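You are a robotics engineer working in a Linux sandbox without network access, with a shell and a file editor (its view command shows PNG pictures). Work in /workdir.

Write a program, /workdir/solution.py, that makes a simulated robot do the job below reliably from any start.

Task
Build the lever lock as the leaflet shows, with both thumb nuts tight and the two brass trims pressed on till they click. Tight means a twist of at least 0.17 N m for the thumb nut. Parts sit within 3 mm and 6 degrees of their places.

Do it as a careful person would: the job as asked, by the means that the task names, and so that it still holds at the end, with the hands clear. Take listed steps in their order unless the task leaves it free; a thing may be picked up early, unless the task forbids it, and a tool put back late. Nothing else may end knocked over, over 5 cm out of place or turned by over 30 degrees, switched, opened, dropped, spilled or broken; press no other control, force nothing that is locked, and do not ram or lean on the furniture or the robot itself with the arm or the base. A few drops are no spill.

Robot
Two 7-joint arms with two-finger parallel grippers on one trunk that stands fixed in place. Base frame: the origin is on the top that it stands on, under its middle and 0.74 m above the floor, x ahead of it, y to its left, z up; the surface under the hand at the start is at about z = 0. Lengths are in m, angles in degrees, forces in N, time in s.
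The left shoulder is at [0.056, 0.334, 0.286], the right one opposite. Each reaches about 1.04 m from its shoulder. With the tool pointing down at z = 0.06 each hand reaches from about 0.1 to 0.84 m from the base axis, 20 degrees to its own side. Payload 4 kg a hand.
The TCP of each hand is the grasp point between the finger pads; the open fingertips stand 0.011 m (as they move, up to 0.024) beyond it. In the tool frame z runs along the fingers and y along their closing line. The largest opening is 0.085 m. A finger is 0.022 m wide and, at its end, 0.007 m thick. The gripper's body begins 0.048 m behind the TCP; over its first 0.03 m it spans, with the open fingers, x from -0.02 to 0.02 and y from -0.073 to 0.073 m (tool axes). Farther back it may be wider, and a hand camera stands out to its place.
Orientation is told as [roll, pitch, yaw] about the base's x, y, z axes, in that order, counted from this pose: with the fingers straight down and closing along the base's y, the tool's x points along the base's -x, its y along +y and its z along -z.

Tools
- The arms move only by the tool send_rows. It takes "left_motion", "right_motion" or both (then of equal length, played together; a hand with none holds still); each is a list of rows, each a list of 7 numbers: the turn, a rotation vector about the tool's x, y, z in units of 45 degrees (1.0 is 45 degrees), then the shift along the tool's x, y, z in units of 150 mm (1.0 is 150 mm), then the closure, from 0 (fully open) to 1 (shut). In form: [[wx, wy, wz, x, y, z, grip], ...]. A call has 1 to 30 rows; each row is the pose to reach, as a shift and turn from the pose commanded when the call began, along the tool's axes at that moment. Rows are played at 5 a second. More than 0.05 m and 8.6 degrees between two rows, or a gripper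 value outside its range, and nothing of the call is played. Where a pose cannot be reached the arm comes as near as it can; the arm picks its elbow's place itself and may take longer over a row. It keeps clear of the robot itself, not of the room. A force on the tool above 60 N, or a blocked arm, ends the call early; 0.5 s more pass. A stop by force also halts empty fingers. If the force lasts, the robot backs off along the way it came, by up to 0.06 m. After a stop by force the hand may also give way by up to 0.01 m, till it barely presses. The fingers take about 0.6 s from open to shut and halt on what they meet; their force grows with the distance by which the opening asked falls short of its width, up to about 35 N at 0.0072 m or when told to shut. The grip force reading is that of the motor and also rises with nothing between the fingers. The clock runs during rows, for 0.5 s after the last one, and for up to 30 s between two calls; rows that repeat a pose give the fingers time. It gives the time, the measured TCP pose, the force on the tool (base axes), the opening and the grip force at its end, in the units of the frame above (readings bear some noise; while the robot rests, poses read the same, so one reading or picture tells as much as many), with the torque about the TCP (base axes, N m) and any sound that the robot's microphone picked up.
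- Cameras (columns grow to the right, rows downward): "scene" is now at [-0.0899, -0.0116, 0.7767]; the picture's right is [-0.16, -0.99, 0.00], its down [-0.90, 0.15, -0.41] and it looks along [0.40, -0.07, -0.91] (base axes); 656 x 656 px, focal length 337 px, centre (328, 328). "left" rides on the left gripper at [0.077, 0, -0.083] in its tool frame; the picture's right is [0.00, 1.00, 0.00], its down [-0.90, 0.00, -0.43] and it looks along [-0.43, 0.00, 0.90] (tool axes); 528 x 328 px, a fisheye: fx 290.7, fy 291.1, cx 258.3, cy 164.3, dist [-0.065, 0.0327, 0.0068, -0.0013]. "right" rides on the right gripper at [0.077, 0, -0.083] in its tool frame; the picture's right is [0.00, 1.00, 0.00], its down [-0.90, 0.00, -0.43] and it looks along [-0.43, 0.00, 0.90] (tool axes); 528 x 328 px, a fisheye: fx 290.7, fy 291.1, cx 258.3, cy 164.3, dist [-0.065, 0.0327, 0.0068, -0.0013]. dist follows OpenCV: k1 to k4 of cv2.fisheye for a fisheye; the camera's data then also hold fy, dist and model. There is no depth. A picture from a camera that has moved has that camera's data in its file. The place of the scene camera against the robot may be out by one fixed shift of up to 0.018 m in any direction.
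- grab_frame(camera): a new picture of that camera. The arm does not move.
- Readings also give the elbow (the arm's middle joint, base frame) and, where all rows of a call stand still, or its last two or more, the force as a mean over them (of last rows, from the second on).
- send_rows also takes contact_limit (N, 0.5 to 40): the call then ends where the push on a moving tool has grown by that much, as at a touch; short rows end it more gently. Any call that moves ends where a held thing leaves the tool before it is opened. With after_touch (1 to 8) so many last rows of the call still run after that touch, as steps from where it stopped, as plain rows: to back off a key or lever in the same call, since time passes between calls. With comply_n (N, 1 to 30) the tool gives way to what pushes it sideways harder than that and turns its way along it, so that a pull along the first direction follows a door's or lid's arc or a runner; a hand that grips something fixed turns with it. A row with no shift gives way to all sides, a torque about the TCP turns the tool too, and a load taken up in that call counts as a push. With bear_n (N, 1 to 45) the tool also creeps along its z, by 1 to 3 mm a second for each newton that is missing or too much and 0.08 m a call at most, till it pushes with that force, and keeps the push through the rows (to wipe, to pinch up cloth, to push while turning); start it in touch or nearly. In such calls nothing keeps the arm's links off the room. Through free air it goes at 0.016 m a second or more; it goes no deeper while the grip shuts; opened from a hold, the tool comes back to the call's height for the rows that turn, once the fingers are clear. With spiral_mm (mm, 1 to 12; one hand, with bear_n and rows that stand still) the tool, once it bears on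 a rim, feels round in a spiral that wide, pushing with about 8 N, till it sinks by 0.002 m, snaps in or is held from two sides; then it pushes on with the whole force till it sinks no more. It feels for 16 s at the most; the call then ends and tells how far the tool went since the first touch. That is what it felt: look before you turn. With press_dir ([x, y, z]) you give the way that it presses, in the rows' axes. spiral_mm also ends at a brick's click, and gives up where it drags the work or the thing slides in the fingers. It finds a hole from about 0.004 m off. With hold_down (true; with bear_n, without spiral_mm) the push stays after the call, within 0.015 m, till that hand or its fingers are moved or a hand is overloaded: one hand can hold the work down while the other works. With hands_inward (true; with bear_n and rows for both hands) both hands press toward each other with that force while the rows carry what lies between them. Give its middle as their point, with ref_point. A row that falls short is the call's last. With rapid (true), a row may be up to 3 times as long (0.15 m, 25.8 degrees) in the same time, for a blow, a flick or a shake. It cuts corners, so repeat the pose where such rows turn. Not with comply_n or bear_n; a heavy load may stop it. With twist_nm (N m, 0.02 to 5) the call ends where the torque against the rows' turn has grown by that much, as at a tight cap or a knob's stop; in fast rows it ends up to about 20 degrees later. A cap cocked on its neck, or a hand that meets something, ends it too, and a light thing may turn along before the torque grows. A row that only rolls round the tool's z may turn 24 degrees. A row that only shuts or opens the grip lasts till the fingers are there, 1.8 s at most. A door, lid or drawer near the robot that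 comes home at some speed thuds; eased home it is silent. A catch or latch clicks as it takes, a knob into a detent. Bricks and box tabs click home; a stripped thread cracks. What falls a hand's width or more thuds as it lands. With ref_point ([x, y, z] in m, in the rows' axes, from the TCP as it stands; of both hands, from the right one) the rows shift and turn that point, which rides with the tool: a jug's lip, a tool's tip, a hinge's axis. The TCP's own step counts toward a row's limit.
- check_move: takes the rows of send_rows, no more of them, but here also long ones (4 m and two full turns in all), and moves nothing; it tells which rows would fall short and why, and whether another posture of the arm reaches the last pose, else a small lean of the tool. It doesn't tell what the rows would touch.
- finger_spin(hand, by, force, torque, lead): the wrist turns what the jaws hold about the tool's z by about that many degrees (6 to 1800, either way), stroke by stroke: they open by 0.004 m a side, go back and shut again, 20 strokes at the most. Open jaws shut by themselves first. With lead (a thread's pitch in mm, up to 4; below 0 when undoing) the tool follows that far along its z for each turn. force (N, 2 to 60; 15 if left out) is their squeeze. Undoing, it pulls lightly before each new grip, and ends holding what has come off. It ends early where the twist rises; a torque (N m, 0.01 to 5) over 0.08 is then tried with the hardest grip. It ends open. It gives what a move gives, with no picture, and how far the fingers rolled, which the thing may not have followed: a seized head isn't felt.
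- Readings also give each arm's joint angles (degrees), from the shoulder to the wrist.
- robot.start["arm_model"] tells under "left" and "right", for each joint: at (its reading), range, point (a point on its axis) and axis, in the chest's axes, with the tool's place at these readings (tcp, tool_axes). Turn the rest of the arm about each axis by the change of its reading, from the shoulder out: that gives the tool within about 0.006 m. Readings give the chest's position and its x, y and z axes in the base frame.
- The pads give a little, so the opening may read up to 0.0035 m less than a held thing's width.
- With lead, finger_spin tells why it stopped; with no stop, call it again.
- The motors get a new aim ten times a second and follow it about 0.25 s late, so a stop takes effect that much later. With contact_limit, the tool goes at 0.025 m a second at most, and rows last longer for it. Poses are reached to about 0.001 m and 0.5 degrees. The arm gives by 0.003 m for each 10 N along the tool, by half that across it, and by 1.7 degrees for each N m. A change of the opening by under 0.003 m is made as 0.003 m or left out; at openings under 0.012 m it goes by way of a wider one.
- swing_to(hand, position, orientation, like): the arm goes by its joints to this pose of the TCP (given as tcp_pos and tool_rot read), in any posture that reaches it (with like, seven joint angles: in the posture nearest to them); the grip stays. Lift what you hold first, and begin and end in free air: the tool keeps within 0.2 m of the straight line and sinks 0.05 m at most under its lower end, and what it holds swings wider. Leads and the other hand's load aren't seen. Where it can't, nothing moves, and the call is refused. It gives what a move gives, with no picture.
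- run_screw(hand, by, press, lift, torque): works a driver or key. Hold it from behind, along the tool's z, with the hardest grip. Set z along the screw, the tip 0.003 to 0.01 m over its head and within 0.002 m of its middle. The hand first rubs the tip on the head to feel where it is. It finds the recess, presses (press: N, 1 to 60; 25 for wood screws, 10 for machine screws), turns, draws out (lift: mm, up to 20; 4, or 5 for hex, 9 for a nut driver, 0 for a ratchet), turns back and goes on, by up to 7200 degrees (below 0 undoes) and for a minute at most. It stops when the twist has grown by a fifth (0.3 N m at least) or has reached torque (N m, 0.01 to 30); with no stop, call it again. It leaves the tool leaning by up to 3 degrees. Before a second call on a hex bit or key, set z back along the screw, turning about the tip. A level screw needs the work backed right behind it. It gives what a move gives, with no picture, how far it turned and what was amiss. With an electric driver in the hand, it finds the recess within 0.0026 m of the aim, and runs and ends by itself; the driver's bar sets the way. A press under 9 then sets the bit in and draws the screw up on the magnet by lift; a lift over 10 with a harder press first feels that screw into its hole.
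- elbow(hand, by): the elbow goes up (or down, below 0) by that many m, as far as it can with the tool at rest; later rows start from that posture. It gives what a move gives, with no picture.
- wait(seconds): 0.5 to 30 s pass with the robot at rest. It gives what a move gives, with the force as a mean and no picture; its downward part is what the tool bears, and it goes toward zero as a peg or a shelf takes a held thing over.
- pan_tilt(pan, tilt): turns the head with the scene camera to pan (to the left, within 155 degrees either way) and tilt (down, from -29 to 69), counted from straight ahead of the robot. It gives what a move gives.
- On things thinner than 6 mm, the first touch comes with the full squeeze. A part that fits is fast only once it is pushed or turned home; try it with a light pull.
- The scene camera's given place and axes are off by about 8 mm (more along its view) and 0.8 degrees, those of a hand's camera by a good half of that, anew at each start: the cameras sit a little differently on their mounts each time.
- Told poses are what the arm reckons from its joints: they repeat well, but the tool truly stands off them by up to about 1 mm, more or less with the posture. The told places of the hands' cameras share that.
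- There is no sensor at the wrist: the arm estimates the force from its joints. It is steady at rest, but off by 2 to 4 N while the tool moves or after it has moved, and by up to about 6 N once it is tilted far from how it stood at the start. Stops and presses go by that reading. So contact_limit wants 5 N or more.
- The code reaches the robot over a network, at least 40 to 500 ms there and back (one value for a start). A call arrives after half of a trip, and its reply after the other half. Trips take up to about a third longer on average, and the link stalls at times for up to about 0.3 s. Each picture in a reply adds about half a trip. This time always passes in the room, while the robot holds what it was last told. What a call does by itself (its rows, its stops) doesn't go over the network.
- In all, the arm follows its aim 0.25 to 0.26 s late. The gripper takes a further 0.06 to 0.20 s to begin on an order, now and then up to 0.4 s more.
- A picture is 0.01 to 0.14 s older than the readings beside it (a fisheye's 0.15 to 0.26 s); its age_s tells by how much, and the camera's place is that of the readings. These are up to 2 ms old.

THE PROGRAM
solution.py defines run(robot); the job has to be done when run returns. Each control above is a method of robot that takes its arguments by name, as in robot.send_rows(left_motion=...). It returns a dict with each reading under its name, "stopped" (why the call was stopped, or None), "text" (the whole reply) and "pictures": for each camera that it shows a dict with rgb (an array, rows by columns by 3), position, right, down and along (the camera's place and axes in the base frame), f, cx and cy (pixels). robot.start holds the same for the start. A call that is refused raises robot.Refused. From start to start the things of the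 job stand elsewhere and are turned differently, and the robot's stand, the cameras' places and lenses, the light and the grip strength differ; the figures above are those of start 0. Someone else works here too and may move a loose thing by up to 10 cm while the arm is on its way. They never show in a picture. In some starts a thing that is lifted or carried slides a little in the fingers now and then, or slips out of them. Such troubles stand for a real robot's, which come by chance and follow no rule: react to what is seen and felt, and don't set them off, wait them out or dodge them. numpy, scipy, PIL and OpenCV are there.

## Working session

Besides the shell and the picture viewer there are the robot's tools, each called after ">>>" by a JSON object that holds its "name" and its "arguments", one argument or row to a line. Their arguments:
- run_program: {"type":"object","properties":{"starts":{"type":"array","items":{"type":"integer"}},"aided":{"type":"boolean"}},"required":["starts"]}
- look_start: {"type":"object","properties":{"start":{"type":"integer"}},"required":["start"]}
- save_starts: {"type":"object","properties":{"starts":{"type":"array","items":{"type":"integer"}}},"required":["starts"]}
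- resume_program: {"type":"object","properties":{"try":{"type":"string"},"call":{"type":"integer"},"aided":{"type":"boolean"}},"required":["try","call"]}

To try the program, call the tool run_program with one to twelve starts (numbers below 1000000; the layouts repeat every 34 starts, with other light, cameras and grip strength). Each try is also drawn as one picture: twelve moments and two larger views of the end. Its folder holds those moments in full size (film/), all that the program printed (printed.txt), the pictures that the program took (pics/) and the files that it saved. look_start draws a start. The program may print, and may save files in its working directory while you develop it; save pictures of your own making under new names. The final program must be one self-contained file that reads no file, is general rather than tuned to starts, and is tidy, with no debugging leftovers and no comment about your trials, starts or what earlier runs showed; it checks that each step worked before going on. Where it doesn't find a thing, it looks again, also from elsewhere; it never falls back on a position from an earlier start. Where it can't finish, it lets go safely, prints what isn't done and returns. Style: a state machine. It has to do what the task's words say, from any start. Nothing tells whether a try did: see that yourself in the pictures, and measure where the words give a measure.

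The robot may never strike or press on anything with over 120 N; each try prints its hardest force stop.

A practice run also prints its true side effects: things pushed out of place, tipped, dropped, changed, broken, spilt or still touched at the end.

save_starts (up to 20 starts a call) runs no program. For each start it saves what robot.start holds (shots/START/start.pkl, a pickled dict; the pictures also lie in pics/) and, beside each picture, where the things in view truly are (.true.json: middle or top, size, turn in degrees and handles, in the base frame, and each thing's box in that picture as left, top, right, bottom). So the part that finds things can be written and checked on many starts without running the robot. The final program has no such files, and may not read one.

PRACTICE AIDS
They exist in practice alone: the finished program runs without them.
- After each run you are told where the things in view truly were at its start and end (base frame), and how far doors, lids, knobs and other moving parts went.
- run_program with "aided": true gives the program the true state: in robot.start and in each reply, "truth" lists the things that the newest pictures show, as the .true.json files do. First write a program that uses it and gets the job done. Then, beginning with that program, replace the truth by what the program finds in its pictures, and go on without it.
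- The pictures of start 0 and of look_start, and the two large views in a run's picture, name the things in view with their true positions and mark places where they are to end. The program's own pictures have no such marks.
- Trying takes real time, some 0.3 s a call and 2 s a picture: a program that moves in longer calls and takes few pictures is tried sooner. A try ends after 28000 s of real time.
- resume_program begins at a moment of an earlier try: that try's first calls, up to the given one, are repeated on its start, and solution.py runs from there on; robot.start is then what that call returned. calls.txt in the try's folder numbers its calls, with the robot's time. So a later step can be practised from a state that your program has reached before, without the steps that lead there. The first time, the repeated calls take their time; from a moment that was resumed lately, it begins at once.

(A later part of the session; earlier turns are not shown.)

```bash
cd /workdir && cat src/10_geometry.py src/20_shapes.py
```

```text
import functools
import itertools
import time

import cv2
import numpy as np
from scipy.spatial.distance import cdist
from scipy.spatial.transform import Rotation

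# ----------------------------------------------------------------------------------------------
# Poses (4 x 4 matrices; lengths in mm, angles in degrees)
# ----------------------------------------------------------------------------------------------

UP = np.array([0.0, 0.0, 1.0])


def shift(x=0.0, y=0.0, z=0.0):
    pose = np.eye(4)
    pose[:3, 3] = x, y, z
    return pose


def turn(x=0.0, y=0.0, z=0.0):
    """The pose that turns by this rotation vector."""
    pose = np.eye(4)
    pose[:3, :3] = cv2.Rodrigues(np.radians(np.array([x, y, z], float)))[0]
    return pose


def planar(x, y, z=0.0, yaw=0.0):
    return shift(x, y, z) @ turn(z=yaw)


def nudge(step):
    """The pose of six numbers: a shift, then a rotation vector."""
    return shift(*step[:3]) @ turn(*step[3:])


def inverse(pose):
    back = np.eye(4)
    back[:3, :3] = pose[:3, :3].T
    back[:3, 3] = -pose[:3, :3].T @ pose[:3, 3]
    return back


def apply(pose, points):
    return np.asarray(points, float) @ pose[:3, :3].T + pose[:3, 3]


def rotation_vector(pose):
    return Rotation.from_matrix(pose[:3, :3]).as_rotvec(degrees=True)


def yaw_of(pose):
    return float(np.degrees(np.arctan2(pose[1, 0] - pose[0, 1], pose[0, 0] + pose[1, 1])))


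def tilt_of(pose):
    return float(np.degrees(np.arccos(np.clip(pose[2, 2], -1, 1))))


def wrap(angle, period=360.0):
    return (angle + period / 2) % period - period / 2


def length(vectors):
    return np.linalg.norm(vectors, axis=-1)


def unit(vectors):
    return vectors / (length(vectors)[..., None] + 1e-12)


# ----------------------------------------------------------------------------------------------
# Solids: their edges for fitting to pictures, their volume for hiding and for collisions
# ----------------------------------------------------------------------------------------------

def arc(x, y, radius, start=0.0, end=360.0, radius_y=None):
    whole = end - start == 360
    count = max(3, int(abs(end - start) / 10) + (0 if whole else 1))
    angles = np.radians(np.linspace(start, end, count, endpoint=not whole))
    return np.c_[x + radius * np.cos(angles), y + (radius_y or radius) * np.sin(angles)]


def rectangle(x0, x1, y0, y1):
    return np.array([[x0, y0], [x1, y0], [x1, y1], [x0, y1]], float)


def rounded(x0, x1, y0, y1, radius):
    return np.r_[arc(x1 - radius, y1 - radius, radius, 0, 90), arc(x0 + radius, y1 - radius, radius, 90, 180),
                 arc(x0 + radius, y0 + radius, radius, 180, 270), arc(x1 - radius, y0 + radius, radius, 270, 360)]


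def prism(outline, z0, z1, hole=False):
    """A solid is a stack of anticlockwise outlines, and whether it is cut away."""
    outline = np.asarray(outline, float)
    return [np.c_[outline, np.full(len(outline), z)] for z in (z0, z1)], hole


def block(x0, x1, y0, y1, z0, z1, hole=False):
    return prism(rectangle(x0, x1, y0, y1), z0, z1, hole)


def lathe(x, y, profile, hole=False):
    return [np.c_[arc(x, y, radius), np.full(36, z)] for radius, z in profile], hole


def disc(x, y, radius, z0, z1, hole=False):
    return lathe(x, y, [(radius, z0), (radius, z1)], hole)


class Shape:
    CELL = 0.5

    def __init__(self, *solids, spacing=1.2, pose=np.eye(4)):
        """The solids are drawn in axes of their own, which `pose` puts into the shape's."""
        self.solids, self.drawn = solids, inverse(pose)
        parts = [self._edges(rings, hole, spacing) for rings, hole in solids]
        points, tangents, faces = (np.concatenate(a) for a in zip(*parts))
        self.low, self.high = points.min(0), points.max(0)
        self.points, self.tangents, self.faces = apply(pose, points), tangents @ pose[:3, :3].T, faces @ pose[:3, :3].T
        self.crease = np.sum(faces[:, 0] * faces[:, 1], 1) < 0.8
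        self._grid = None

    @staticmethod
    def _edges(rings, hole, spacing):
        """Points along all edges, with the edge's direction and its two faces' normals."""
        rings = np.array(rings)
        ahead = np.roll(rings, -1, 1)
        sides = unit(np.cross(ahead[1:] - rings[:-1], rings[1:] - ahead[:-1]))
        sides *= -1 if hole else 1
        caps = np.broadcast_to(UP, (1, *rings.shape[1:]))
        bands = np.concatenate([-caps, sides, caps])
        start = np.concatenate([rings, rings[:-1]]).reshape(-1, 3)
        end = np.concatenate([ahead, rings[1:]]).reshape(-1, 3)
        faces = np.stack([np.concatenate([bands[:-1], sides]).reshape(-1, 3),
                          np.concatenate([bands[1:], np.roll(sides, 1, 1)]).reshape(-1, 3)], 1)
        counts = np.maximum(1, np.round(length(end - start) / spacing + 0.013)).astype(int)
        edge = np.repeat(np.arange(len(counts)), counts)
        share = (np.arange(len(edge)) - (np.cumsum(counts) - counts)[edge] + 0.5) / counts[edge]
        return start[edge] + (end - start)[edge] * share[:, None], unit(end - start)[edge], faces[edge]

    @property
    def grid(self):
        """Occupied cells, indexed z, y, x, with a free border."""
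        if self._grid is None:
            size = np.ceil((self.high - self.low) / self.CELL).astype(int) + 5
            grid = np.zeros(size[::-1], np.uint8)
            for rings, hole in self.solids:
                heights = [ring[0, 2] for ring in rings]
                for layer in range(size[2]):
                    z = self.low[2] + (layer - 2) * self.CELL
                    if heights[0] <= z <= heights[-1]:
                        at = np.interp(z, heights, np.arange(len(rings)))
                        k = min(int(at), len(rings) - 2)
                        ring = rings[k] + (rings[k + 1] - rings[k]) * (at - k)
                        cells = ((ring[:, :2] - self.low[:2]) / self.CELL + 2) * 16
                        cv2.fillPoly(grid[layer], [np.round(cells).astype(np.int32)], int(not hole), shift=4)
            cross = cv2.getStructuringElement(cv2.MORPH_CROSS, (3, 3))
            self._grid = np.array([cv2.erode(layer, cross) for layer in grid], bool)
        return self._grid

    def contains(self, points):
        return self._contains(apply(self.drawn, points))

    def _contains(self, points):
        grid = self.grid
        cells = ((points - self.low) / self.CELL + 2.5).astype(int)
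        cells = np.clip(cells, 0, np.array(grid.shape[::-1]) - 1)
        return grid[cells[..., 2], cells[..., 1], cells[..., 0]]

    def hides(self, points, eye):
        """Which points (own axes) this shape hides from the eye."""
        points, eye = apply(self.drawn, points), apply(self.drawn, eye)
        way = unit(eye - points)
        with np.errstate(divide="ignore", invalid="ignore"):
            a, b = (self.low - points) / way, (self.high - points) / way
        near = np.maximum(np.nanmax(np.minimum(a, b), 1), 0.9)
        far = np.minimum(np.nanmin(np.maximum(a, b), 1), length(eye - points))
        hidden = np.zeros(len(points), bool)
        hit = np.flatnonzero(near < far)
        if len(hit):
            steps = near[hit, None] + (far - near)[hit, None] * np.linspace(0, 1, 32) ** 1.5
            hidden[hit] = self._contains(points[hit, None] + way[hit, None] * steps[..., None]).any(1)
        return hidden

    def visible(self, eye):
        """Indices of the edge points that show from the eye, and which of them are outlines."""
        facing = np.einsum("nkj,nj->nk", self.faces, eye - self.points) > 0
        outline = facing[:, 0] != facing[:, 1]
        index = np.flatnonzero(outline | (self.crease & facing[:, 0]))
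        index = index[~self.hides(self.points[index], eye)]
        return index, outline[index]


# ----------------------------------------------------------------------------------------------
# The gripper, in the tool's axes
# ----------------------------------------------------------------------------------------------

WIDE = 85.2
DOWN = turn(y=180)
CAMERA_MOUNT = shift(77, 0, -83) @ turn(y=-25.5) @ turn(z=90)


def tip_depth(opening):
    """How far the fingertips stand beyond the TCP; they swing on links 57.5 mm long."""
    return np.sqrt(57.5 ** 2 - (opening / 2 - 5.7) ** 2) - 33.3


def finger_poses(tool, opening):
    return [tool @ turn(z=side) @ shift(0, opening / 2, tip_depth(opening)) for side in (0, 180)]


# One finger, from the middle of its pad's end, a little larger than life: what it may hide.
FINGER = Shape(block(-12, 12, -0.8, 8.5, -39, 1), block(-9, 9, 8, 14.5, -42, -4),
               block(-21, 21, -8, 35, -62, -37), spacing=5)


def open_pads():
    """The rubber and metal layers of both pads with the gripper wide open."""
    half = np.array([(9.45, -28.15), (11, -26.6), (11, 7.6), (7.8, 10.8)])
    outline = np.r_[half, half[::-1] * (-1, 1)]
    layers = [(42.8, 44.45), (44.45, 49.4), (-44.45, -42.8), (-49.4, -44.45)]
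    return Shape(*(prism(outline, *layer) for layer in layers), spacing=0.8, pose=turn(x=90))


PADS = open_pads()
PAD_ROOTS = Shape(block(-13, 8, -55, 55, -36, -26), spacing=5)


# ----------------------------------------------------------------------------------------------
# The lock's case. Its axes: x along the long side, y from the keyhole's wall toward the latch.
# ----------------------------------------------------------------------------------------------

FLOOR, RIM, STUD_TOP, PLATE = 22.5, 46.8, 60.3, 3.9
PIVOT, SPINDLE, KEYHOLE = (-8, -8), (28, -8), (-22, -34)
STUDS = (-56, -40), (60, 12)


def pin(x, y, radius, top):
    return lathe(x, y, [(radius, FLOOR), (radius, top - 1.5), (radius - 1, top)])


def ring(x, y, inner, outer, z0, z1):
    return disc(x, y, outer, z0, z1), disc(x, y, inner, z0, z1, hole=True)


def keyhole(radius, slot, reach):
    start = np.degrees(np.arcsin(slot / radius))
    return np.r_[arc(0, 0, radius, start - 90, 270 - start), [(-slot, -reach), (slot, -reach)]]


CASE = Shape(
    prism(rounded(-86, 86, -74, 74, 3), 0.6, 17.8),
    block(-80, 80, -60, 60, 17.8, FLOOR),
    prism([(-80, -60), (80, -60), (80, -38.1), (76.15, -38.1), (76.15, -56.15), (-76.15, -56.15),
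           (-76.15, -22.9), (-80, -22.9)], FLOOR, RIM),
    prism([(80, -26), (80, 60), (-80, 60), (-80, 46), (-76.15, 46), (-76.15, 56.15), (76.15, 56.15),
           (76.15, -26)], FLOOR, RIM),
    block(-80, -76.15, 7, 24.1, FLOOR, RIM),
    *ring(*SPINDLE, 11.4, 14.5, FLOOR, 25.5), *ring(*KEYHOLE, 9.35, 12.3, FLOOR, 25.1),
    block(-23.45, -20.55, -43.3, -39.05, FLOOR, 25.1),
    pin(*PIVOT, 3.45, 47), pin(14.35, 6.8, 2, 34), pin(26.05, 12, 2, 34),
    *(pin(x, y, 3.05, STUD_TOP) for x, y in STUDS),
    block(-35.8, -26.2, 39.8, 45, FLOOR, 30.5), block(-35.8, -26.2, 25.2, 30.3, FLOOR, 30.5),
    block(15.2, 21.3, 39.9, 45.8, FLOOR, 30.6), block(30.7, 33.4, 29.2, 40.8, FLOOR, 25.7),
    block(66.8, 76.15, 27.2, 42.8, FLOOR, 35.4),
    *(block(x - 2.2, x + 2.2, y - 1.3, y + 1.3, FLOOR, 28) for x in (37.5, 62.6) for y in (26.7, 43.5)),
    *(disc(x, y, 3.35, 17.8, 19.3) for x in (-76.45, 76.45) for y in (-67.2, 67.2)),
    disc(30, -44.1, 3.35, FLOOR, 23.7), disc(-66.2, 15.9, 3.35, FLOOR, 23.7),
    spacing=1.5)
CASE_OUTLINE = Shape(block(-86, 86, -74, 74, 0, 17.8), block(-80, 80, -60, 60, 17.8, RIM),
                     block(-76, 76, -56, 56, FLOOR, RIM, hole=True), spacing=5)
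```

```bash
cd /workdir && cat src/30_pictures.py src/40_finding.py
```

```text
# ----------------------------------------------------------------------------------------------
# Pictures, and fitting shapes to their edges
# ----------------------------------------------------------------------------------------------

GAMMA = 2.2


class Picture:
    """One frame with its camera; `pose` is the camera's place as far as it is known."""

    def __init__(self, data, camera, tool=None, opening=WIDE):
        self.camera, self.tool, self.opening = camera, tool, opening
        self.fingers = [] if tool is None else [(FINGER, pose) for pose in finger_poses(tool, opening)]
        self.rgb = np.asarray(data["rgb"])
        self.image = self.rgb.astype(np.float32)
        self.focal = np.array([data["f"], data.get("fy", data["f"])], float)
        self.centre = np.array([data["cx"], data["cy"]], float)
        self.fisheye = np.array(data["dist"], float) if data.get("model") == "fisheye" else None
        axes = np.array([data["right"], data["down"], data["along"]], float).T
        self.told = shift(*np.array(data["position"], float) * 1000)
        self.told[:3, :3] = Rotation.from_matrix(axes).as_matrix()
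        self.pose = self.told.copy()

    @property
    def eye(self):
        return self.pose[:3, 3]

    def _bend(self, angle):
        k, square = self.fisheye, angle * angle
        return 1 + square * (k[0] + square * (k[1] + square * (k[2] + square * k[3])))

    def pixels(self, local):
        """Pixels of points given in the camera's axes."""
        if self.fisheye is None:
            return local[..., :2] / np.maximum(local[..., 2:], 1e-3) * self.focal + self.centre
        off = length(local[..., :2]) + 1e-9
        angle = np.minimum(np.arctan2(off, local[..., 2]), 1.5)
        return local[..., :2] * (angle * self._bend(angle) / off)[..., None] * self.focal + self.centre

    def project(self, points):
        return self.pixels(apply(inverse(self.pose), points))

    def inside(self, pixels, border=2):
        size = np.array(self.rgb.shape[1::-1])
        return np.all((pixels >= border) & (pixels <= size - 1 - border), -1)

    def sample(self, pixels):
        flat = pixels.reshape(-1, pixels.shape[-2], 2).astype(np.float32)
        colours = cv2.remap(self.image, flat, None, cv2.INTER_LINEAR, borderMode=cv2.BORDER_REPLICATE)
        return colours.reshape(*pixels.shape[:-1], 3)

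    def visible(self, shape, pose, others=()):
        """Indices of the shape's edge points in plain sight, and which of them are outlines."""
        index, outline = shape.visible(apply(inverse(pose), self.eye))
        shown = self.shows(apply(pose, shape.points[index]), others)
        return index[shown], outline[shown]

    def shows(self, points, others=()):
        """Which points are in the picture and hidden neither by the fingers nor by the other shapes."""
        shown = self.inside(self.project(points), 3)
        for other, place in (*self.fingers, *others):
            back = inverse(place)
            shown[shown] = ~other.hides(apply(back, points[shown]), apply(back, self.eye))
        return shown

    def normals(self, points, tangents):
        pixels = self.project(points)
        along = unit(self.project(points + 0.1 * tangents) - pixels)
        return pixels, np.c_[along[:, 1], -along[:, 0]]

    def edges_near(self, pixels, normals, reach):
        """For each pixel, the signed distance to the likeliest edge across it, and its strength."""
        half = int(2 * (2 * reach + 1.5))
        steps = np.arange(-half, half + 1) / 2
        line = pixels[:, None] + normals[:, None] * steps[:, None]
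        side = np.c_[-normals[:, 1], normals[:, 0]][:, None]
        colours = (self.sample(line) + self.sample(line + side) + self.sample(line - side)) / 3
        light = 255 * (colours / 255) ** GAMMA
        slope = light[:, 2:] - light[:, :-2] + 0.5 * np.pad(light[:, 4:] - light[:, :-4], ((0, 0), (1, 1), (0, 0)))
        strength = length(slope) / 2
        before, here, after = strength[:, :-2], strength[:, 1:-1], strength[:, 2:]
        level = colours[:, 2:-2].max(2) + 10
        plain = here * np.sqrt(128 / (level + 20)) / (GAMMA * (level / 255) ** (GAMMA - 1))
        steps = steps[2:-2]
        worth = np.where((here >= before) & (here > after), plain, 0) * np.exp(-0.5 * (steps / reach) ** 2)
        pick = np.arange(len(pixels)), worth.argmax(1)
        a, b, c = before[pick], here[pick], after[pick]
        offset = steps[pick[1]] + 0.25 * (a - c) / np.minimum(a - 2 * b + c, -1e-6)
        return offset, np.where(worth[pick] > 0, plain[pick], 0)

    def edge_field(self):
        """Each pixel's edge direction as a doubled angle, of length 0 (flat) to 1 (a clear edge)."""
        smooth = cv2.GaussianBlur(self.image, (0, 0), 0.6)
        gx, gy = (cv2.Sobel(smooth, cv2.CV_32F, *order, scale=0.125) for order in ((1, 0), (0, 1)))
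        xx, yy, xy = (gx * gx).sum(2), (gy * gy).sum(2), (gx * gy).sum(2)
        faint = 0.3 * (smooth.max(2) + 30)
        return np.dstack([xx - yy, 2 * xy]) / (xx + yy + faint)[..., None]

    def silhouette(self, shape, pose, corner=(0, 0), size=None):
        """A mask of the shape, in the whole picture or in a window of it."""
        mask = np.zeros(self.rgb.shape[:2] if size is None else size[::-1], np.uint8)
        for rings, hole in shape.solids:
            rings = np.round((self.project(apply(pose @ inverse(shape.drawn), rings)) - corner) * 16).astype(np.int32)
            if hole:
                cv2.fillPoly(mask, [rings[-1]], 0, shift=4)
                continue
            ahead = np.roll(rings, -1, 1)
            for polygon in (*rings, *np.stack([rings[:-1], ahead[:-1], ahead[1:], rings[1:]], 2).reshape(-1, 4, 2)):
                cv2.fillPoly(mask, [polygon], 1, shift=4)
        return mask

    def on_plane(self, pixels, z):
        """Where the rays through these pixels meet the level plane at height z."""
        rays = np.concatenate([(pixels - self.centre) / self.focal, np.ones_like(pixels[..., :1])], -1)
        if self.fisheye is not None:
            angle = bent = length(rays[..., :2]) + 1e-9
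            for _ in range(6):
                angle = bent / self._bend(angle)
            rays[..., 2] = bent / np.tan(angle)
        rays = rays @ self.pose[:3, :3].T
        return self.eye + rays * ((z - self.eye[2]) / np.minimum(rays[..., 2], -1e-3))[..., None]


def edge_equations(picture, shape, pose, frame, index, reach):
    """Normal equations for the small motion, in `frame`, that lays the shape's edges on the picture's."""
    points = apply(pose, shape.points[index])
    pixels, normals = picture.normals(points, shape.tangents[index] @ pose[:3, :3].T)
    offset, strength = picture.edges_near(pixels, normals, reach)
    weight = np.clip(strength / 15, 0, 1) ** 2 / (1 + (offset / (0.4 * reach)) ** 2) ** 2
    pull = np.sum((picture.project(points + 0.01 * frame[:3, :3].T[:, None]) - pixels) * normals, 2).T / 0.01
    slopes = np.c_[pull, np.radians(np.cross(apply(inverse(frame), points), pull))]
    weight *= min(1.0, 150 / len(index)) / (0.5 * reach) ** 2
    return slopes.T @ (slopes * weight[:, None]), slopes.T @ (weight * offset)


def fit(pictures, shape, pose, spread, frame=None, others=(), reaches=(3, 2, 1.4, 1, 1)):
    """Fits the pose to the pictures' edges; it may stray by about `spread` along and round the axes of `frame`."""
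    frame = shift(*pose[:3, 3]) if frame is None else frame
    prior = np.diag(1 / np.maximum(spread, 1e-3) ** 2)
    held, total = inverse(frame) @ pose, np.zeros(6)
    for count, reach in enumerate(reaches):
        if count % 3 == 0:
            shown = [picture.visible(shape, pose, others)[0] for picture in pictures]
        matrix, pull = prior.copy(), -prior @ total
        for picture, index in zip(pictures, shown):
            if len(index) > 5:
                more, harder = edge_equations(picture, shape, pose, frame @ shift(*total[:3]), index, reach)
                matrix, pull = matrix + more, pull + harder
        total += np.linalg.solve(matrix, pull)
        pose = frame @ nudge(total) @ held
    return pose


def agreement(picture, shape, pose, others=()):
    """The share of the shape's visible edges that the picture bears out; 0 if too few are in sight."""
    index, outline = picture.visible(shape, pose, others)
    if len(index) < 12:
        return 0.0
    pixels, normals = picture.normals(apply(pose, shape.points[index]), shape.tangents[index] @ pose[:3, :3].T)
    offset, strength = picture.edges_near(pixels, normals, 1.0)
    good = np.clip(strength / 12, 0, 1) * np.exp(-0.5 * (offset / 0.7) ** 2)
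    return float(np.average(good, weights=np.where(outline, 1.0, 0.4)))


def match(picture, shape, poses, radius, tint=None):
    """Slides the shape in each pose over the picture, by up to `radius` mm; gives scores and poses, best first.

    `tint` tells for each pixel, from 0 to 1, how well it fits the shape's colour."""
    layers = picture.edge_field if tint is None else np.dstack([picture.edge_field, tint])
    found = []
    for pose in poses:
        eye = apply(inverse(pose), picture.eye)
        index, outline = shape.visible(eye)
        pixels, normals = picture.normals(apply(pose, shape.points[index]), shape.tangents[index] @ pose[:3, :3].T)
        middle = apply(pose, shape.points.mean(0))
        scale = picture.focal[0] / length(middle - picture.eye)
        slide, rim = int(radius * scale) + 1, max(2, int(2.5 * scale))
        corner = np.floor(pixels.min(0)).astype(int) - rim - 1
        size = np.ceil(pixels.max(0)).astype(int) - corner + rim + 2
        if size.max() > 2 * layers.shape[1]:
            continue
        weights = np.where(outline, 1.0, 0.4)
        doubled = np.c_[normals[:, 0] ** 2 - normals[:, 1] ** 2, 2 * normals[:, 0] * normals[:, 1]]
        template = np.zeros((size[1], size[0], layers.shape[2]), np.float32)
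        cells = np.round(pixels - corner).astype(int)
        np.add.at(template[..., :2], (cells[:, 1], cells[:, 0]), doubled * (weights / weights.sum())[:, None])
        if tint is not None:
            body = picture.silhouette(shape, pose, corner, size)
            around = cv2.dilate(body, np.ones((2 * rim + 1, 2 * rim + 1), np.uint8)) - body
            template[..., 2] = 0.7 * body / body.sum() - 0.5 * around / around.sum()
        origin = np.float32([[1, 0, slide - corner[0]], [0, 1, slide - corner[1]]])
        window = cv2.warpAffine(layers, origin, tuple(map(int, size + 2 * slide)), flags=cv2.INTER_NEAREST)
        _, score, _, best = cv2.minMaxLoc(cv2.matchTemplate(window, template, cv2.TM_CCORR))
        moved = picture.on_plane(picture.project(middle) + best - slide, middle[2])
        found.append((score, shift(*(moved - middle)) @ pose))
    return sorted(found, key=lambda item: -item[0])


def measure_mount(frames, guess=None):
    """The hand camera's place in the tool's axes, from frames that show the wide open pads; and the fit's worth."""
    pictures = [Picture(frame, "hand") for frame in frames]
    camera = DOWN @ CAMERA_MOUNT
    for picture in pictures:
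        picture.pose = camera
    if guess is None:
        grid = itertools.product((-6, -2, 2, 6), (-6, -2, 2, 6), range(-15, 16, 2))
        starts = [tool for _, tool in match(pictures[0], PADS, [shift(*camera[:3, :3] @ p) @ DOWN for p in grid], 3)[:5]]
    else:
        starts = [camera @ inverse(guess)]
    fits = []
    for tool in starts:
        roots = [(PAD_ROOTS, tool)]
        tool = fit(pictures, PADS, tool, [5, 5, 5, 1, 1, 1], others=roots, reaches=(3, 2, 2, 1.4, 1, 1, 1, 1, 1))
        fits.append((np.mean([agreement(picture, PADS, tool, roots) for picture in pictures]), tool))
    worth, tool = max(fits, key=lambda item: item[0])
    return inverse(tool) @ camera, worth


# ----------------------------------------------------------------------------------------------
# Finding the case
# ----------------------------------------------------------------------------------------------

def case_guesses(picture):
    """Poses at which the picture may show the case, the likeliest first."""
    tiles = np.array(list(itertools.product(range(-100, 900, 130), range(-900, 950, 130), [0])), float)
    tiles = tiles[picture.inside(picture.project(tiles), 10)]
    found = [match(picture, CASE_OUTLINE, [planar(*tile, yaw) for yaw in range(0, 180, 6)], 75)[0] for tile in tiles]
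    guesses = []
    for _, pose in sorted(found, key=lambda item: -item[0])[:5]:
        for flip in (0, 180):
            near = match(picture, CASE, [pose @ turn(z=flip + yaw) for yaw in (-3, 0, 3)], 12)[0][1]
            near = fit([picture], CASE, near, [10, 10, 3, 0, 0, 10])
            guesses.append((agreement(picture, CASE, near) + 0.15 * paper_behind(picture, near), near))
    return sorted(guesses, key=lambda item: -item[0])


def paper_behind(picture, case):
    """How bright the picture is where the leaflet stands behind a case in this pose, from 0 to 1."""
    x, z = np.meshgrid(np.linspace(-180, 180, 19), np.linspace(10, 150, 8))
    pixels = picture.project(apply(case, np.dstack([x, LEAFLET_FOOT + z * np.tan(LEAFLET_SLOPE), z])))
    return float(np.median(picture.sample(pixels).min(2))) / 255
```

```bash
cd /workdir && cat src/50_limb.py src/60_arm.py
```

```text
# ----------------------------------------------------------------------------------------------
# The arms' kinematics, and routes that keep clear of the workplace and the robot
# ----------------------------------------------------------------------------------------------

class Trouble(Exception):
    """A step did not go as planned."""


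def tool_at(point, yaw, lean=0.0):
    """A tool pose that points down; a positive lean tips the wrist toward the hand's camera."""
    return planar(*point, yaw) @ turn(y=-lean) @ DOWN


def between(start, end, share):
    pose = start @ turn(*rotation_vector(inverse(start) @ end) * share)
    pose[:3, 3] = start[:3, 3] + (end[:3, 3] - start[:3, 3]) * share
    return pose


def zyz(rotation, flipped):
    """Three angles about z, y and z again; `flipped` picks the set whose middle angle is negative."""
    r, sign = rotation, -1 if flipped else 1
    return np.degrees([np.arctan2(sign * r[1, 2], sign * r[0, 2]), sign * np.arccos(np.clip(r[2, 2], -1, 1)),
                       np.arctan2(sign * r[2, 1], -sign * r[2, 0])])


class Limb:
    """One arm's joints, from the model that the robot tells."""

    def __init__(self, model, chest):
        self.points, self.axes = (np.array(model["point"]) + chest) * 1000, unit(np.array(model["axis"]))
        self.at, self.limit = np.array(model["at"]), np.array(model["range"])[:, 1]
        self.tool = shift(*(np.array(model["tcp"]) + chest) * 1000)
        self.tool[:3, :3] = Rotation.from_matrix(np.array(model["tool_axes"]).T).as_matrix()
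        sign = -np.sign(self.axes[0, 2])
        self.signs = np.array([-sign, 1, sign, 1, sign, 1, sign])
        self.shoulder = np.r_[self.points[0, :2], self.points[1, 2]]
        self.upper = abs((self.points[3] - self.points[1]) @ self.axes[2])
        self.fore = abs((self.points[5] - self.points[3]) @ self.axes[4])
        self.hand = abs((self.tool[:3, 3] - self.points[5]) @ self.axes[6])

    def frames(self, joints):
        """Each joint's point and axis, and the tool's pose."""
        motion, points, axes = np.eye(4), [], []
        for point, axis, angle in zip(self.points, self.axes, joints - self.at):
            points.append(apply(motion, point))
            axes.append(motion[:3, :3] @ axis)
            step = turn(*axis * angle)
            step[:3, 3] = point - step[:3, :3] @ point
            motion = motion @ step
        return np.array(points), np.array(axes), motion @ self.tool

    def bearing(self, point):
        return float(np.degrees(np.arctan2(*(point[:2] - self.shoulder[:2])[::-1])))

    def bend(self, tool):
        """The elbow's angle for this tool pose; 0 or 180 where it is out of reach."""
        span = length(tool[:3, 3] - self.hand * tool[:3, 2] - self.shoulder)
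        cosine = (span ** 2 - self.upper ** 2 - self.fore ** 2) / (2 * self.upper * self.fore)
        return float(np.degrees(np.arccos(np.clip(cosine, -1, 1))))

    def sketch(self, tool, swivel=0.0, flipped=False):
        """Rough joint angles for the pose, with the elbow swung aside by `swivel` from straight up."""
        bend = self.bend(tool)
        way = unit(tool[:3, 3] - self.hand * tool[:3, 2] - self.shoulder)
        up = turn(*way * swivel)[:3, :3] @ unit(UP - way * way[2])
        rise = np.arctan2(self.fore * np.sin(np.radians(bend)), self.upper + self.fore * np.cos(np.radians(bend)))
        z, y = np.cos(rise) * way + np.sin(rise) * up, np.cross(up, way)
        upper = np.c_[np.cross(y, z), y, z]
        shoulder = min(zyz(upper, False), zyz(upper, True), key=lambda angles: abs(angles[2]))
        wrist = zyz((upper @ turn(y=bend)[:3, :3]).T @ (tool @ turn(z=180))[:3, :3], flipped)
        return np.r_[shoulder, bend, wrist] * self.signs

    def solve(self, joints, tool):
        """The joint angles next to the given ones that reach the pose."""
        for _ in range(3):
            points, axes, now = self.frames(joints)
            slopes = np.r_[np.radians(np.cross(axes, now[:3, 3] - points)).T, 5 * axes.T]
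            error = np.r_[tool[:3, 3] - now[:3, 3], 5 * rotation_vector(tool @ inverse(now))]
            joints = joints + slopes.T @ np.linalg.solve(slopes @ slopes.T + 0.01 * np.eye(6), error)
        return joints

    def easy(self, joints):
        """Whether the posture keeps away from the joints' ends and from a straight elbow or wrist."""
        within = np.all(np.abs(joints) <= self.limit - (10, 5, 10, 2.5, 10, 5, 12))
        return bool(within and joints[3] >= 22 and abs(joints[5]) >= 14)


# Balls (x, y, z, radius) round the hand, in the tool's axes; the last three stand for the fingers.
HAND_BALLS = np.array([(0, 0, -260, 48), (0, 0, -210, 45), (0, 0, -160, 43), (0, 0, -115, 42),
                       (58, 22, -155, 30), (58, -22, -155, 30), (80, 0, -100, 22), (-42, 0, -102, 26),
                       (0, 50, -75, 26), (0, -50, -75, 26), (0, 48, -15, 30), (0, -48, -15, 30), (0, 0, 0, 26)])
NO_LOAD = np.zeros((0, 4))
TRAVEL_HEIGHT = 110
LEAFLET_FOOT, LEAFLET_SLOPE, LEAFLET_TOP, WALL = 228, np.radians(30), 262, 440


def hand_balls(tool, load=NO_LOAD):
    balls = np.r_[HAND_BALLS, load]
    return np.c_[apply(tool, balls[:, :3]), balls[:, 3]]


def arm_balls(limb, joints, load=NO_LOAD):
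    """Balls round the upper arm (the first seven), the forearm (the next five), the hand and its load."""
    points, _, tool = limb.frames(joints)
    return np.r_[np.c_[np.linspace(points[1], points[3], 7), np.full(7, 58)],
                 np.c_[np.linspace(points[3], points[5], 6)[1:], np.full(5, 54)], hand_balls(tool, load)]


def ball_gap(first, second):
    return float((cdist(first[:, :3], second[:, :3]) - first[:, 3:] - second[:, 3]).min())


def raised(tool, load=NO_LOAD, height=TRAVEL_HEIGHT + 4):
    """The pose straight above this one from which hand and load pass over all that lies on the bench."""
    balls = hand_balls(tool, load)
    return shift(z=max(0.0, height - (balls[:, 2] - balls[:, 3]).min())) @ tool


class Room:
    """What stands round the case (wall, leaflets, the neighbours' kits) and the robot's fixed parts."""

    def __init__(self, case, limbs):
        self.back = inverse(case)
        self.posts = [((0, 0), 32, 900), ((0, 0), 56, 62), *((limb.shoulder[:2], 50, 300) for limb in limbs)]

    def workplace(self, points):
        """Each point's distance from the workplace's fixed things."""
        def corner(*gaps):
            return length(np.maximum(np.stack(gaps, -1), 0)) + np.minimum(np.max(gaps, 0), 0)

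        x, y, z = np.moveaxis(apply(self.back, points), -1, 0)
        before = (LEAFLET_FOOT - y) * np.cos(LEAFLET_SLOPE) + z * np.sin(LEAFLET_SLOPE)
        beside = np.min([np.abs(x - 2) - 218, 425 - x, x + 620], 0)
        leaflets = corner(np.maximum(before, z - LEAFLET_TOP), beside)
        return np.min([WALL - y, leaflets, corner(410 - x, z - 50), corner(x + 560, z - 130)], 0)

    def robot(self, points):
        """Each point's distance from the trunk and the arms' feet."""
        return np.min([np.maximum(length(points[..., :2] - place) - radius, points[..., 2] - top)
                       for place, radius, top in self.posts], 0)

    def gap(self, balls):
        """An arm's least distance from the room, the robot's fixed parts and itself."""
        centres, radii = balls[:, :3], balls[:, 3]
        return min((self.workplace(centres) - radii).min(), (self.robot(centres[3:]) - radii[3:]).min(),
                   ball_gap(balls[:5], balls[12:]))

    def stance(self, limb, tools, gap=4.0):
        """Postures along the tool poses, taken one after the other; None if there are no easy, clear ones."""
        for swivel, flipped in itertools.product((0, 12, -12, 25, -25, 40, -40), (False, True)):
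            if not all(limb.easy(limb.sketch(tool, swivel, flipped)) for tool in (tools[-1], tools[0])):
                continue
            path = [limb.solve(limb.sketch(tools[0], swivel, flipped), tools[0])]
            for start, end in zip(tools, tools[1:]):
                path += [limb.solve(path[-1], between(start, end, 0.5))]
                path += [limb.solve(path[-1], end)]
            if all(limb.easy(joints) and self.gap(arm_balls(limb, joints)[:-3]) >= gap for joints in path):
                return path
        return None

    def route(self, limb, start, goal, load=NO_LOAD, other=None):
        """Postures to swing through from start to goal, and the balls swept; None if there is no way."""
        def gap(balls):
            return min(self.gap(balls), np.inf if other is None else ball_gap(balls, other) - 20,
                       (balls[:, 2] - balls[:, 3]).min() - TRAVEL_HEIGHT + 20)

        ends = [gap(arm_balls(limb, joints, load)) - 2 for joints in (start, goal)]
        for stops in sorted(self._detours(limb, start, goal), key=lambda way: np.abs(np.diff(way, axis=0)).max(1).sum()):
            legs = [np.linspace(a, b, int(np.abs(b - a).max() / 5) + 3) for a, b in zip(stops, stops[1:])]
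            swept = []
            for joints in np.concatenate(legs):
                swept.append(arm_balls(limb, joints, load))
                nearness = [length(joints - end) / 3 for end in (start, goal)]
                if gap(swept[-1]) < min(15, *np.add(ends, nearness)):
                    break
            else:
                return [joints for a, b in zip(stops, stops[1:]) for joints in self._hops(limb, a, b)], np.concatenate(swept)
        return None

    @staticmethod
    def tucked(limb, joints, radius, height):
        """The posture with the hand upright at this radius and height, facing the way that these joints do."""
        bearing = np.radians(limb.bearing(limb.frames(joints)[0][5]))
        point = [*limb.shoulder[:2] + radius * np.array([np.cos(bearing), np.sin(bearing)]), height]
        return np.r_[limb.sketch(tool_at(point, 0))[:6], joints[6]]

    def _detours(self, limb, start, goal):
        yield [start, goal]
        radii = [length(limb.frames(joints)[0][5, :2] - limb.shoulder[:2]) for joints in (start, goal)]
        for radius, height in itertools.product((None, 420, 300, 220, 170), (200, 340)):
            a, b = (self.tucked(limb, joints, radius or min(own, 620), height) for joints, own in zip((start, goal), radii))
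            yield from ([start, (a + b) / 2, goal], [start, a, goal], [start, b, goal], [start, a, b, goal])

    def _hops(self, limb, start, goal):
        """Splits a swing until the tool keeps near the straight line and hardly tilts in each part."""
        middle = (start + goal) / 2
        a, b, c = (limb.frames(joints)[2][:3, 3] for joints in (start, middle, goal))
        if length(b - (a + c) / 2) < 120 and b[2] > min(a[2], c[2]) - 25:
            return [goal]
        return self._hops(limb, start, middle) + self._hops(limb, middle, goal)


# ----------------------------------------------------------------------------------------------
# The robot's controls
# ----------------------------------------------------------------------------------------------

class Arm:
    def __init__(self, cell, side):
        self.cell, self.side = cell, side
        self.limb = Limb(cell.reading["arm_model"][side], np.array(cell.reading["chest position"]))
        self.aim, self.asked_opening = self.tool, WIDE
        self.mount, self.frames = CAMERA_MOUNT, []
        self.load = NO_LOAD

    def read(self, name):
        return np.array(self.cell.reading[f"{self.side}_{name}"], float)

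    @property
    def tool(self):
        pose = shift(*self.read("tcp_pos") * 1000)
        pose[:3, :3] = Rotation.from_euler("xyz", self.read("tool_rot"), degrees=True).as_matrix()
        return pose @ DOWN

    @property
    def opening(self):
        return float(self.read("width")) * 1000

    @property
    def joints(self):
        return self.read("joint angles")

    @property
    def balls(self):
        return arm_balls(self.limb, self.joints, self.load)

    def play(self, poses, opening=None, **options):
        """Plays one row for each pose; tells why the call was stopped, if it was."""
        if opening is not None:
            self.asked_opening = opening
        closure = float(np.clip(1 - self.asked_opening / WIDE, 0, 1))
        steps = [inverse(self.aim) @ pose for pose in poses]
        rows = [[*(rotation_vector(step) / 45).tolist(), *(step[:3, 3] / 150).tolist(), closure] for step in steps]
        reply = self.cell.call("send_rows", **{f"{self.side}_motion": rows}, **options)
        astray = length(self.tool[:3, 3] - poses[-1][:3, 3]) > 15 or {"bear_n", "comply_n"} & set(options)
        self.aim = self.tool if reply["stopped"] or astray else poses[-1]
        return reply["stopped"]

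    def move(self, target, opening=None, step=45.0, rest=0, **options):
        """Goes straight to the target, `step` mm a row."""
        start, change = self.aim, inverse(self.aim) @ target
        count = int(max(length(change[:3, 3]) / step, length(rotation_vector(change)) / 8)) + 1
        poses = [between(start, target, (row + 1) / count) for row in range(count)] + [target] * rest
        for first in range(0, len(poses), 30):
            stopped = self.play(poses[first:first + 30], opening, **options)
            if stopped:
                return stopped
        return None

    def swing(self, joints, tool=None):
        tool = self.limb.frames(joints)[2] if tool is None else tool
        angles = Rotation.from_matrix((tool @ DOWN)[:3, :3]).as_euler("xyz", degrees=True)
        reply = self.cell.call("swing_to", hand=self.side, position=(tool[:3, 3] / 1000).tolist(),
                               orientation=angles.tolist(), like=joints.tolist())
        self.aim = self.tool if reply["stopped"] else tool
        if reply["stopped"]:
            raise Trouble(f"the {self.side} arm was stopped on its way: {reply['stopped']}")

    def rise(self):
        above = raised(self.aim, self.load)
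        if above[2, 3] > self.aim[2, 3] + 3:
            self.move(above, step=25)

    def calibrate(self, frame):
        """Improves the camera's place with one more frame that shows the open fingers."""
        self.frames.append(frame)
        self.mount, worth = measure_mount(self.frames, self.mount if self.mount is not CAMERA_MOUNT else None)
        if worth < 0.62:
            self.mount, self.frames = CAMERA_MOUNT, []

    def look(self):
        time.sleep(0.3)
        frame = self.cell.call("grab_frame", camera=self.side)["pictures"][self.side]
        if self.opening > WIDE - 0.6 and len(self.frames) < 8:
            self.calibrate(frame)
        picture = Picture(frame, self.side, self.tool, self.opening)
        picture.pose = self.tool @ self.mount
        return picture


class Cell:
    """The robot with both arms, in its room."""

    def __init__(self, robot):
        self.robot, self.reading = robot, robot.start
        self.arms = [Arm(self, side) for side in ("left", "right")]
        self.room = None

    def call(self, name, **arguments):
        try:
            reply = getattr(self.robot, name)(**arguments)
        except self.robot.Refused as refusal:
            raise Trouble(f"{name} was refused: {refusal}") from None
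        if "left_tcp_pos" in reply:
            self.reading = reply
        return reply

    def other(self, arm):
        return self.arms[arm is self.arms[0]]

    def travel(self, arm, tools):
        """Takes the hand to the first pose, in a posture from which it can go straight on to the others."""
        path = self.room.stance(arm.limb, tools)
        if path is None:
            raise Trouble(f"the {arm.side} hand does not reach there")
        arm.rise()
        route = self.room.route(arm.limb, arm.joints, path[0], arm.load)
        if route is None:
            raise Trouble(f"the {arm.side} hand finds no way there")
        stops, swept = route
        self.make_way(self.other(arm), np.concatenate([swept, *(arm_balls(arm.limb, joints) for joints in path)]))
        for joints in stops[:-1]:
            arm.swing(joints)
        arm.swing(stops[-1], tools[0])

    def make_way(self, arm, swept):
        """Parks the arm clear of the swept balls, if it is among them."""
        if ball_gap(arm.balls, swept) > 35:
            return
        arm.rise()
        spots = []
        for bearing, radius, height in itertools.product(range(-160, 161, 16), (200, 300, 420), (340, 460)):
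            joints = self.room.tucked(arm.limb, np.r_[bearing, 20, 0, 90, 0, 70, arm.joints[6]], radius, height)
            balls = arm_balls(arm.limb, joints, arm.load)
            gap = ball_gap(balls, swept)
            if gap > 35 and self.room.gap(balls) > 20:
                spots.append((np.abs(joints - arm.joints).max() - 0.4 * min(gap, 250), joints))
        for _, joints in sorted(spots, key=lambda spot: spot[0])[:20]:
            route = self.room.route(arm.limb, arm.joints, joints, arm.load, self.other(arm).balls)
            if route:
                for stop in route[0]:
                    arm.swing(stop)
                return
        raise Trouble(f"the {arm.side} arm cannot make way")
```

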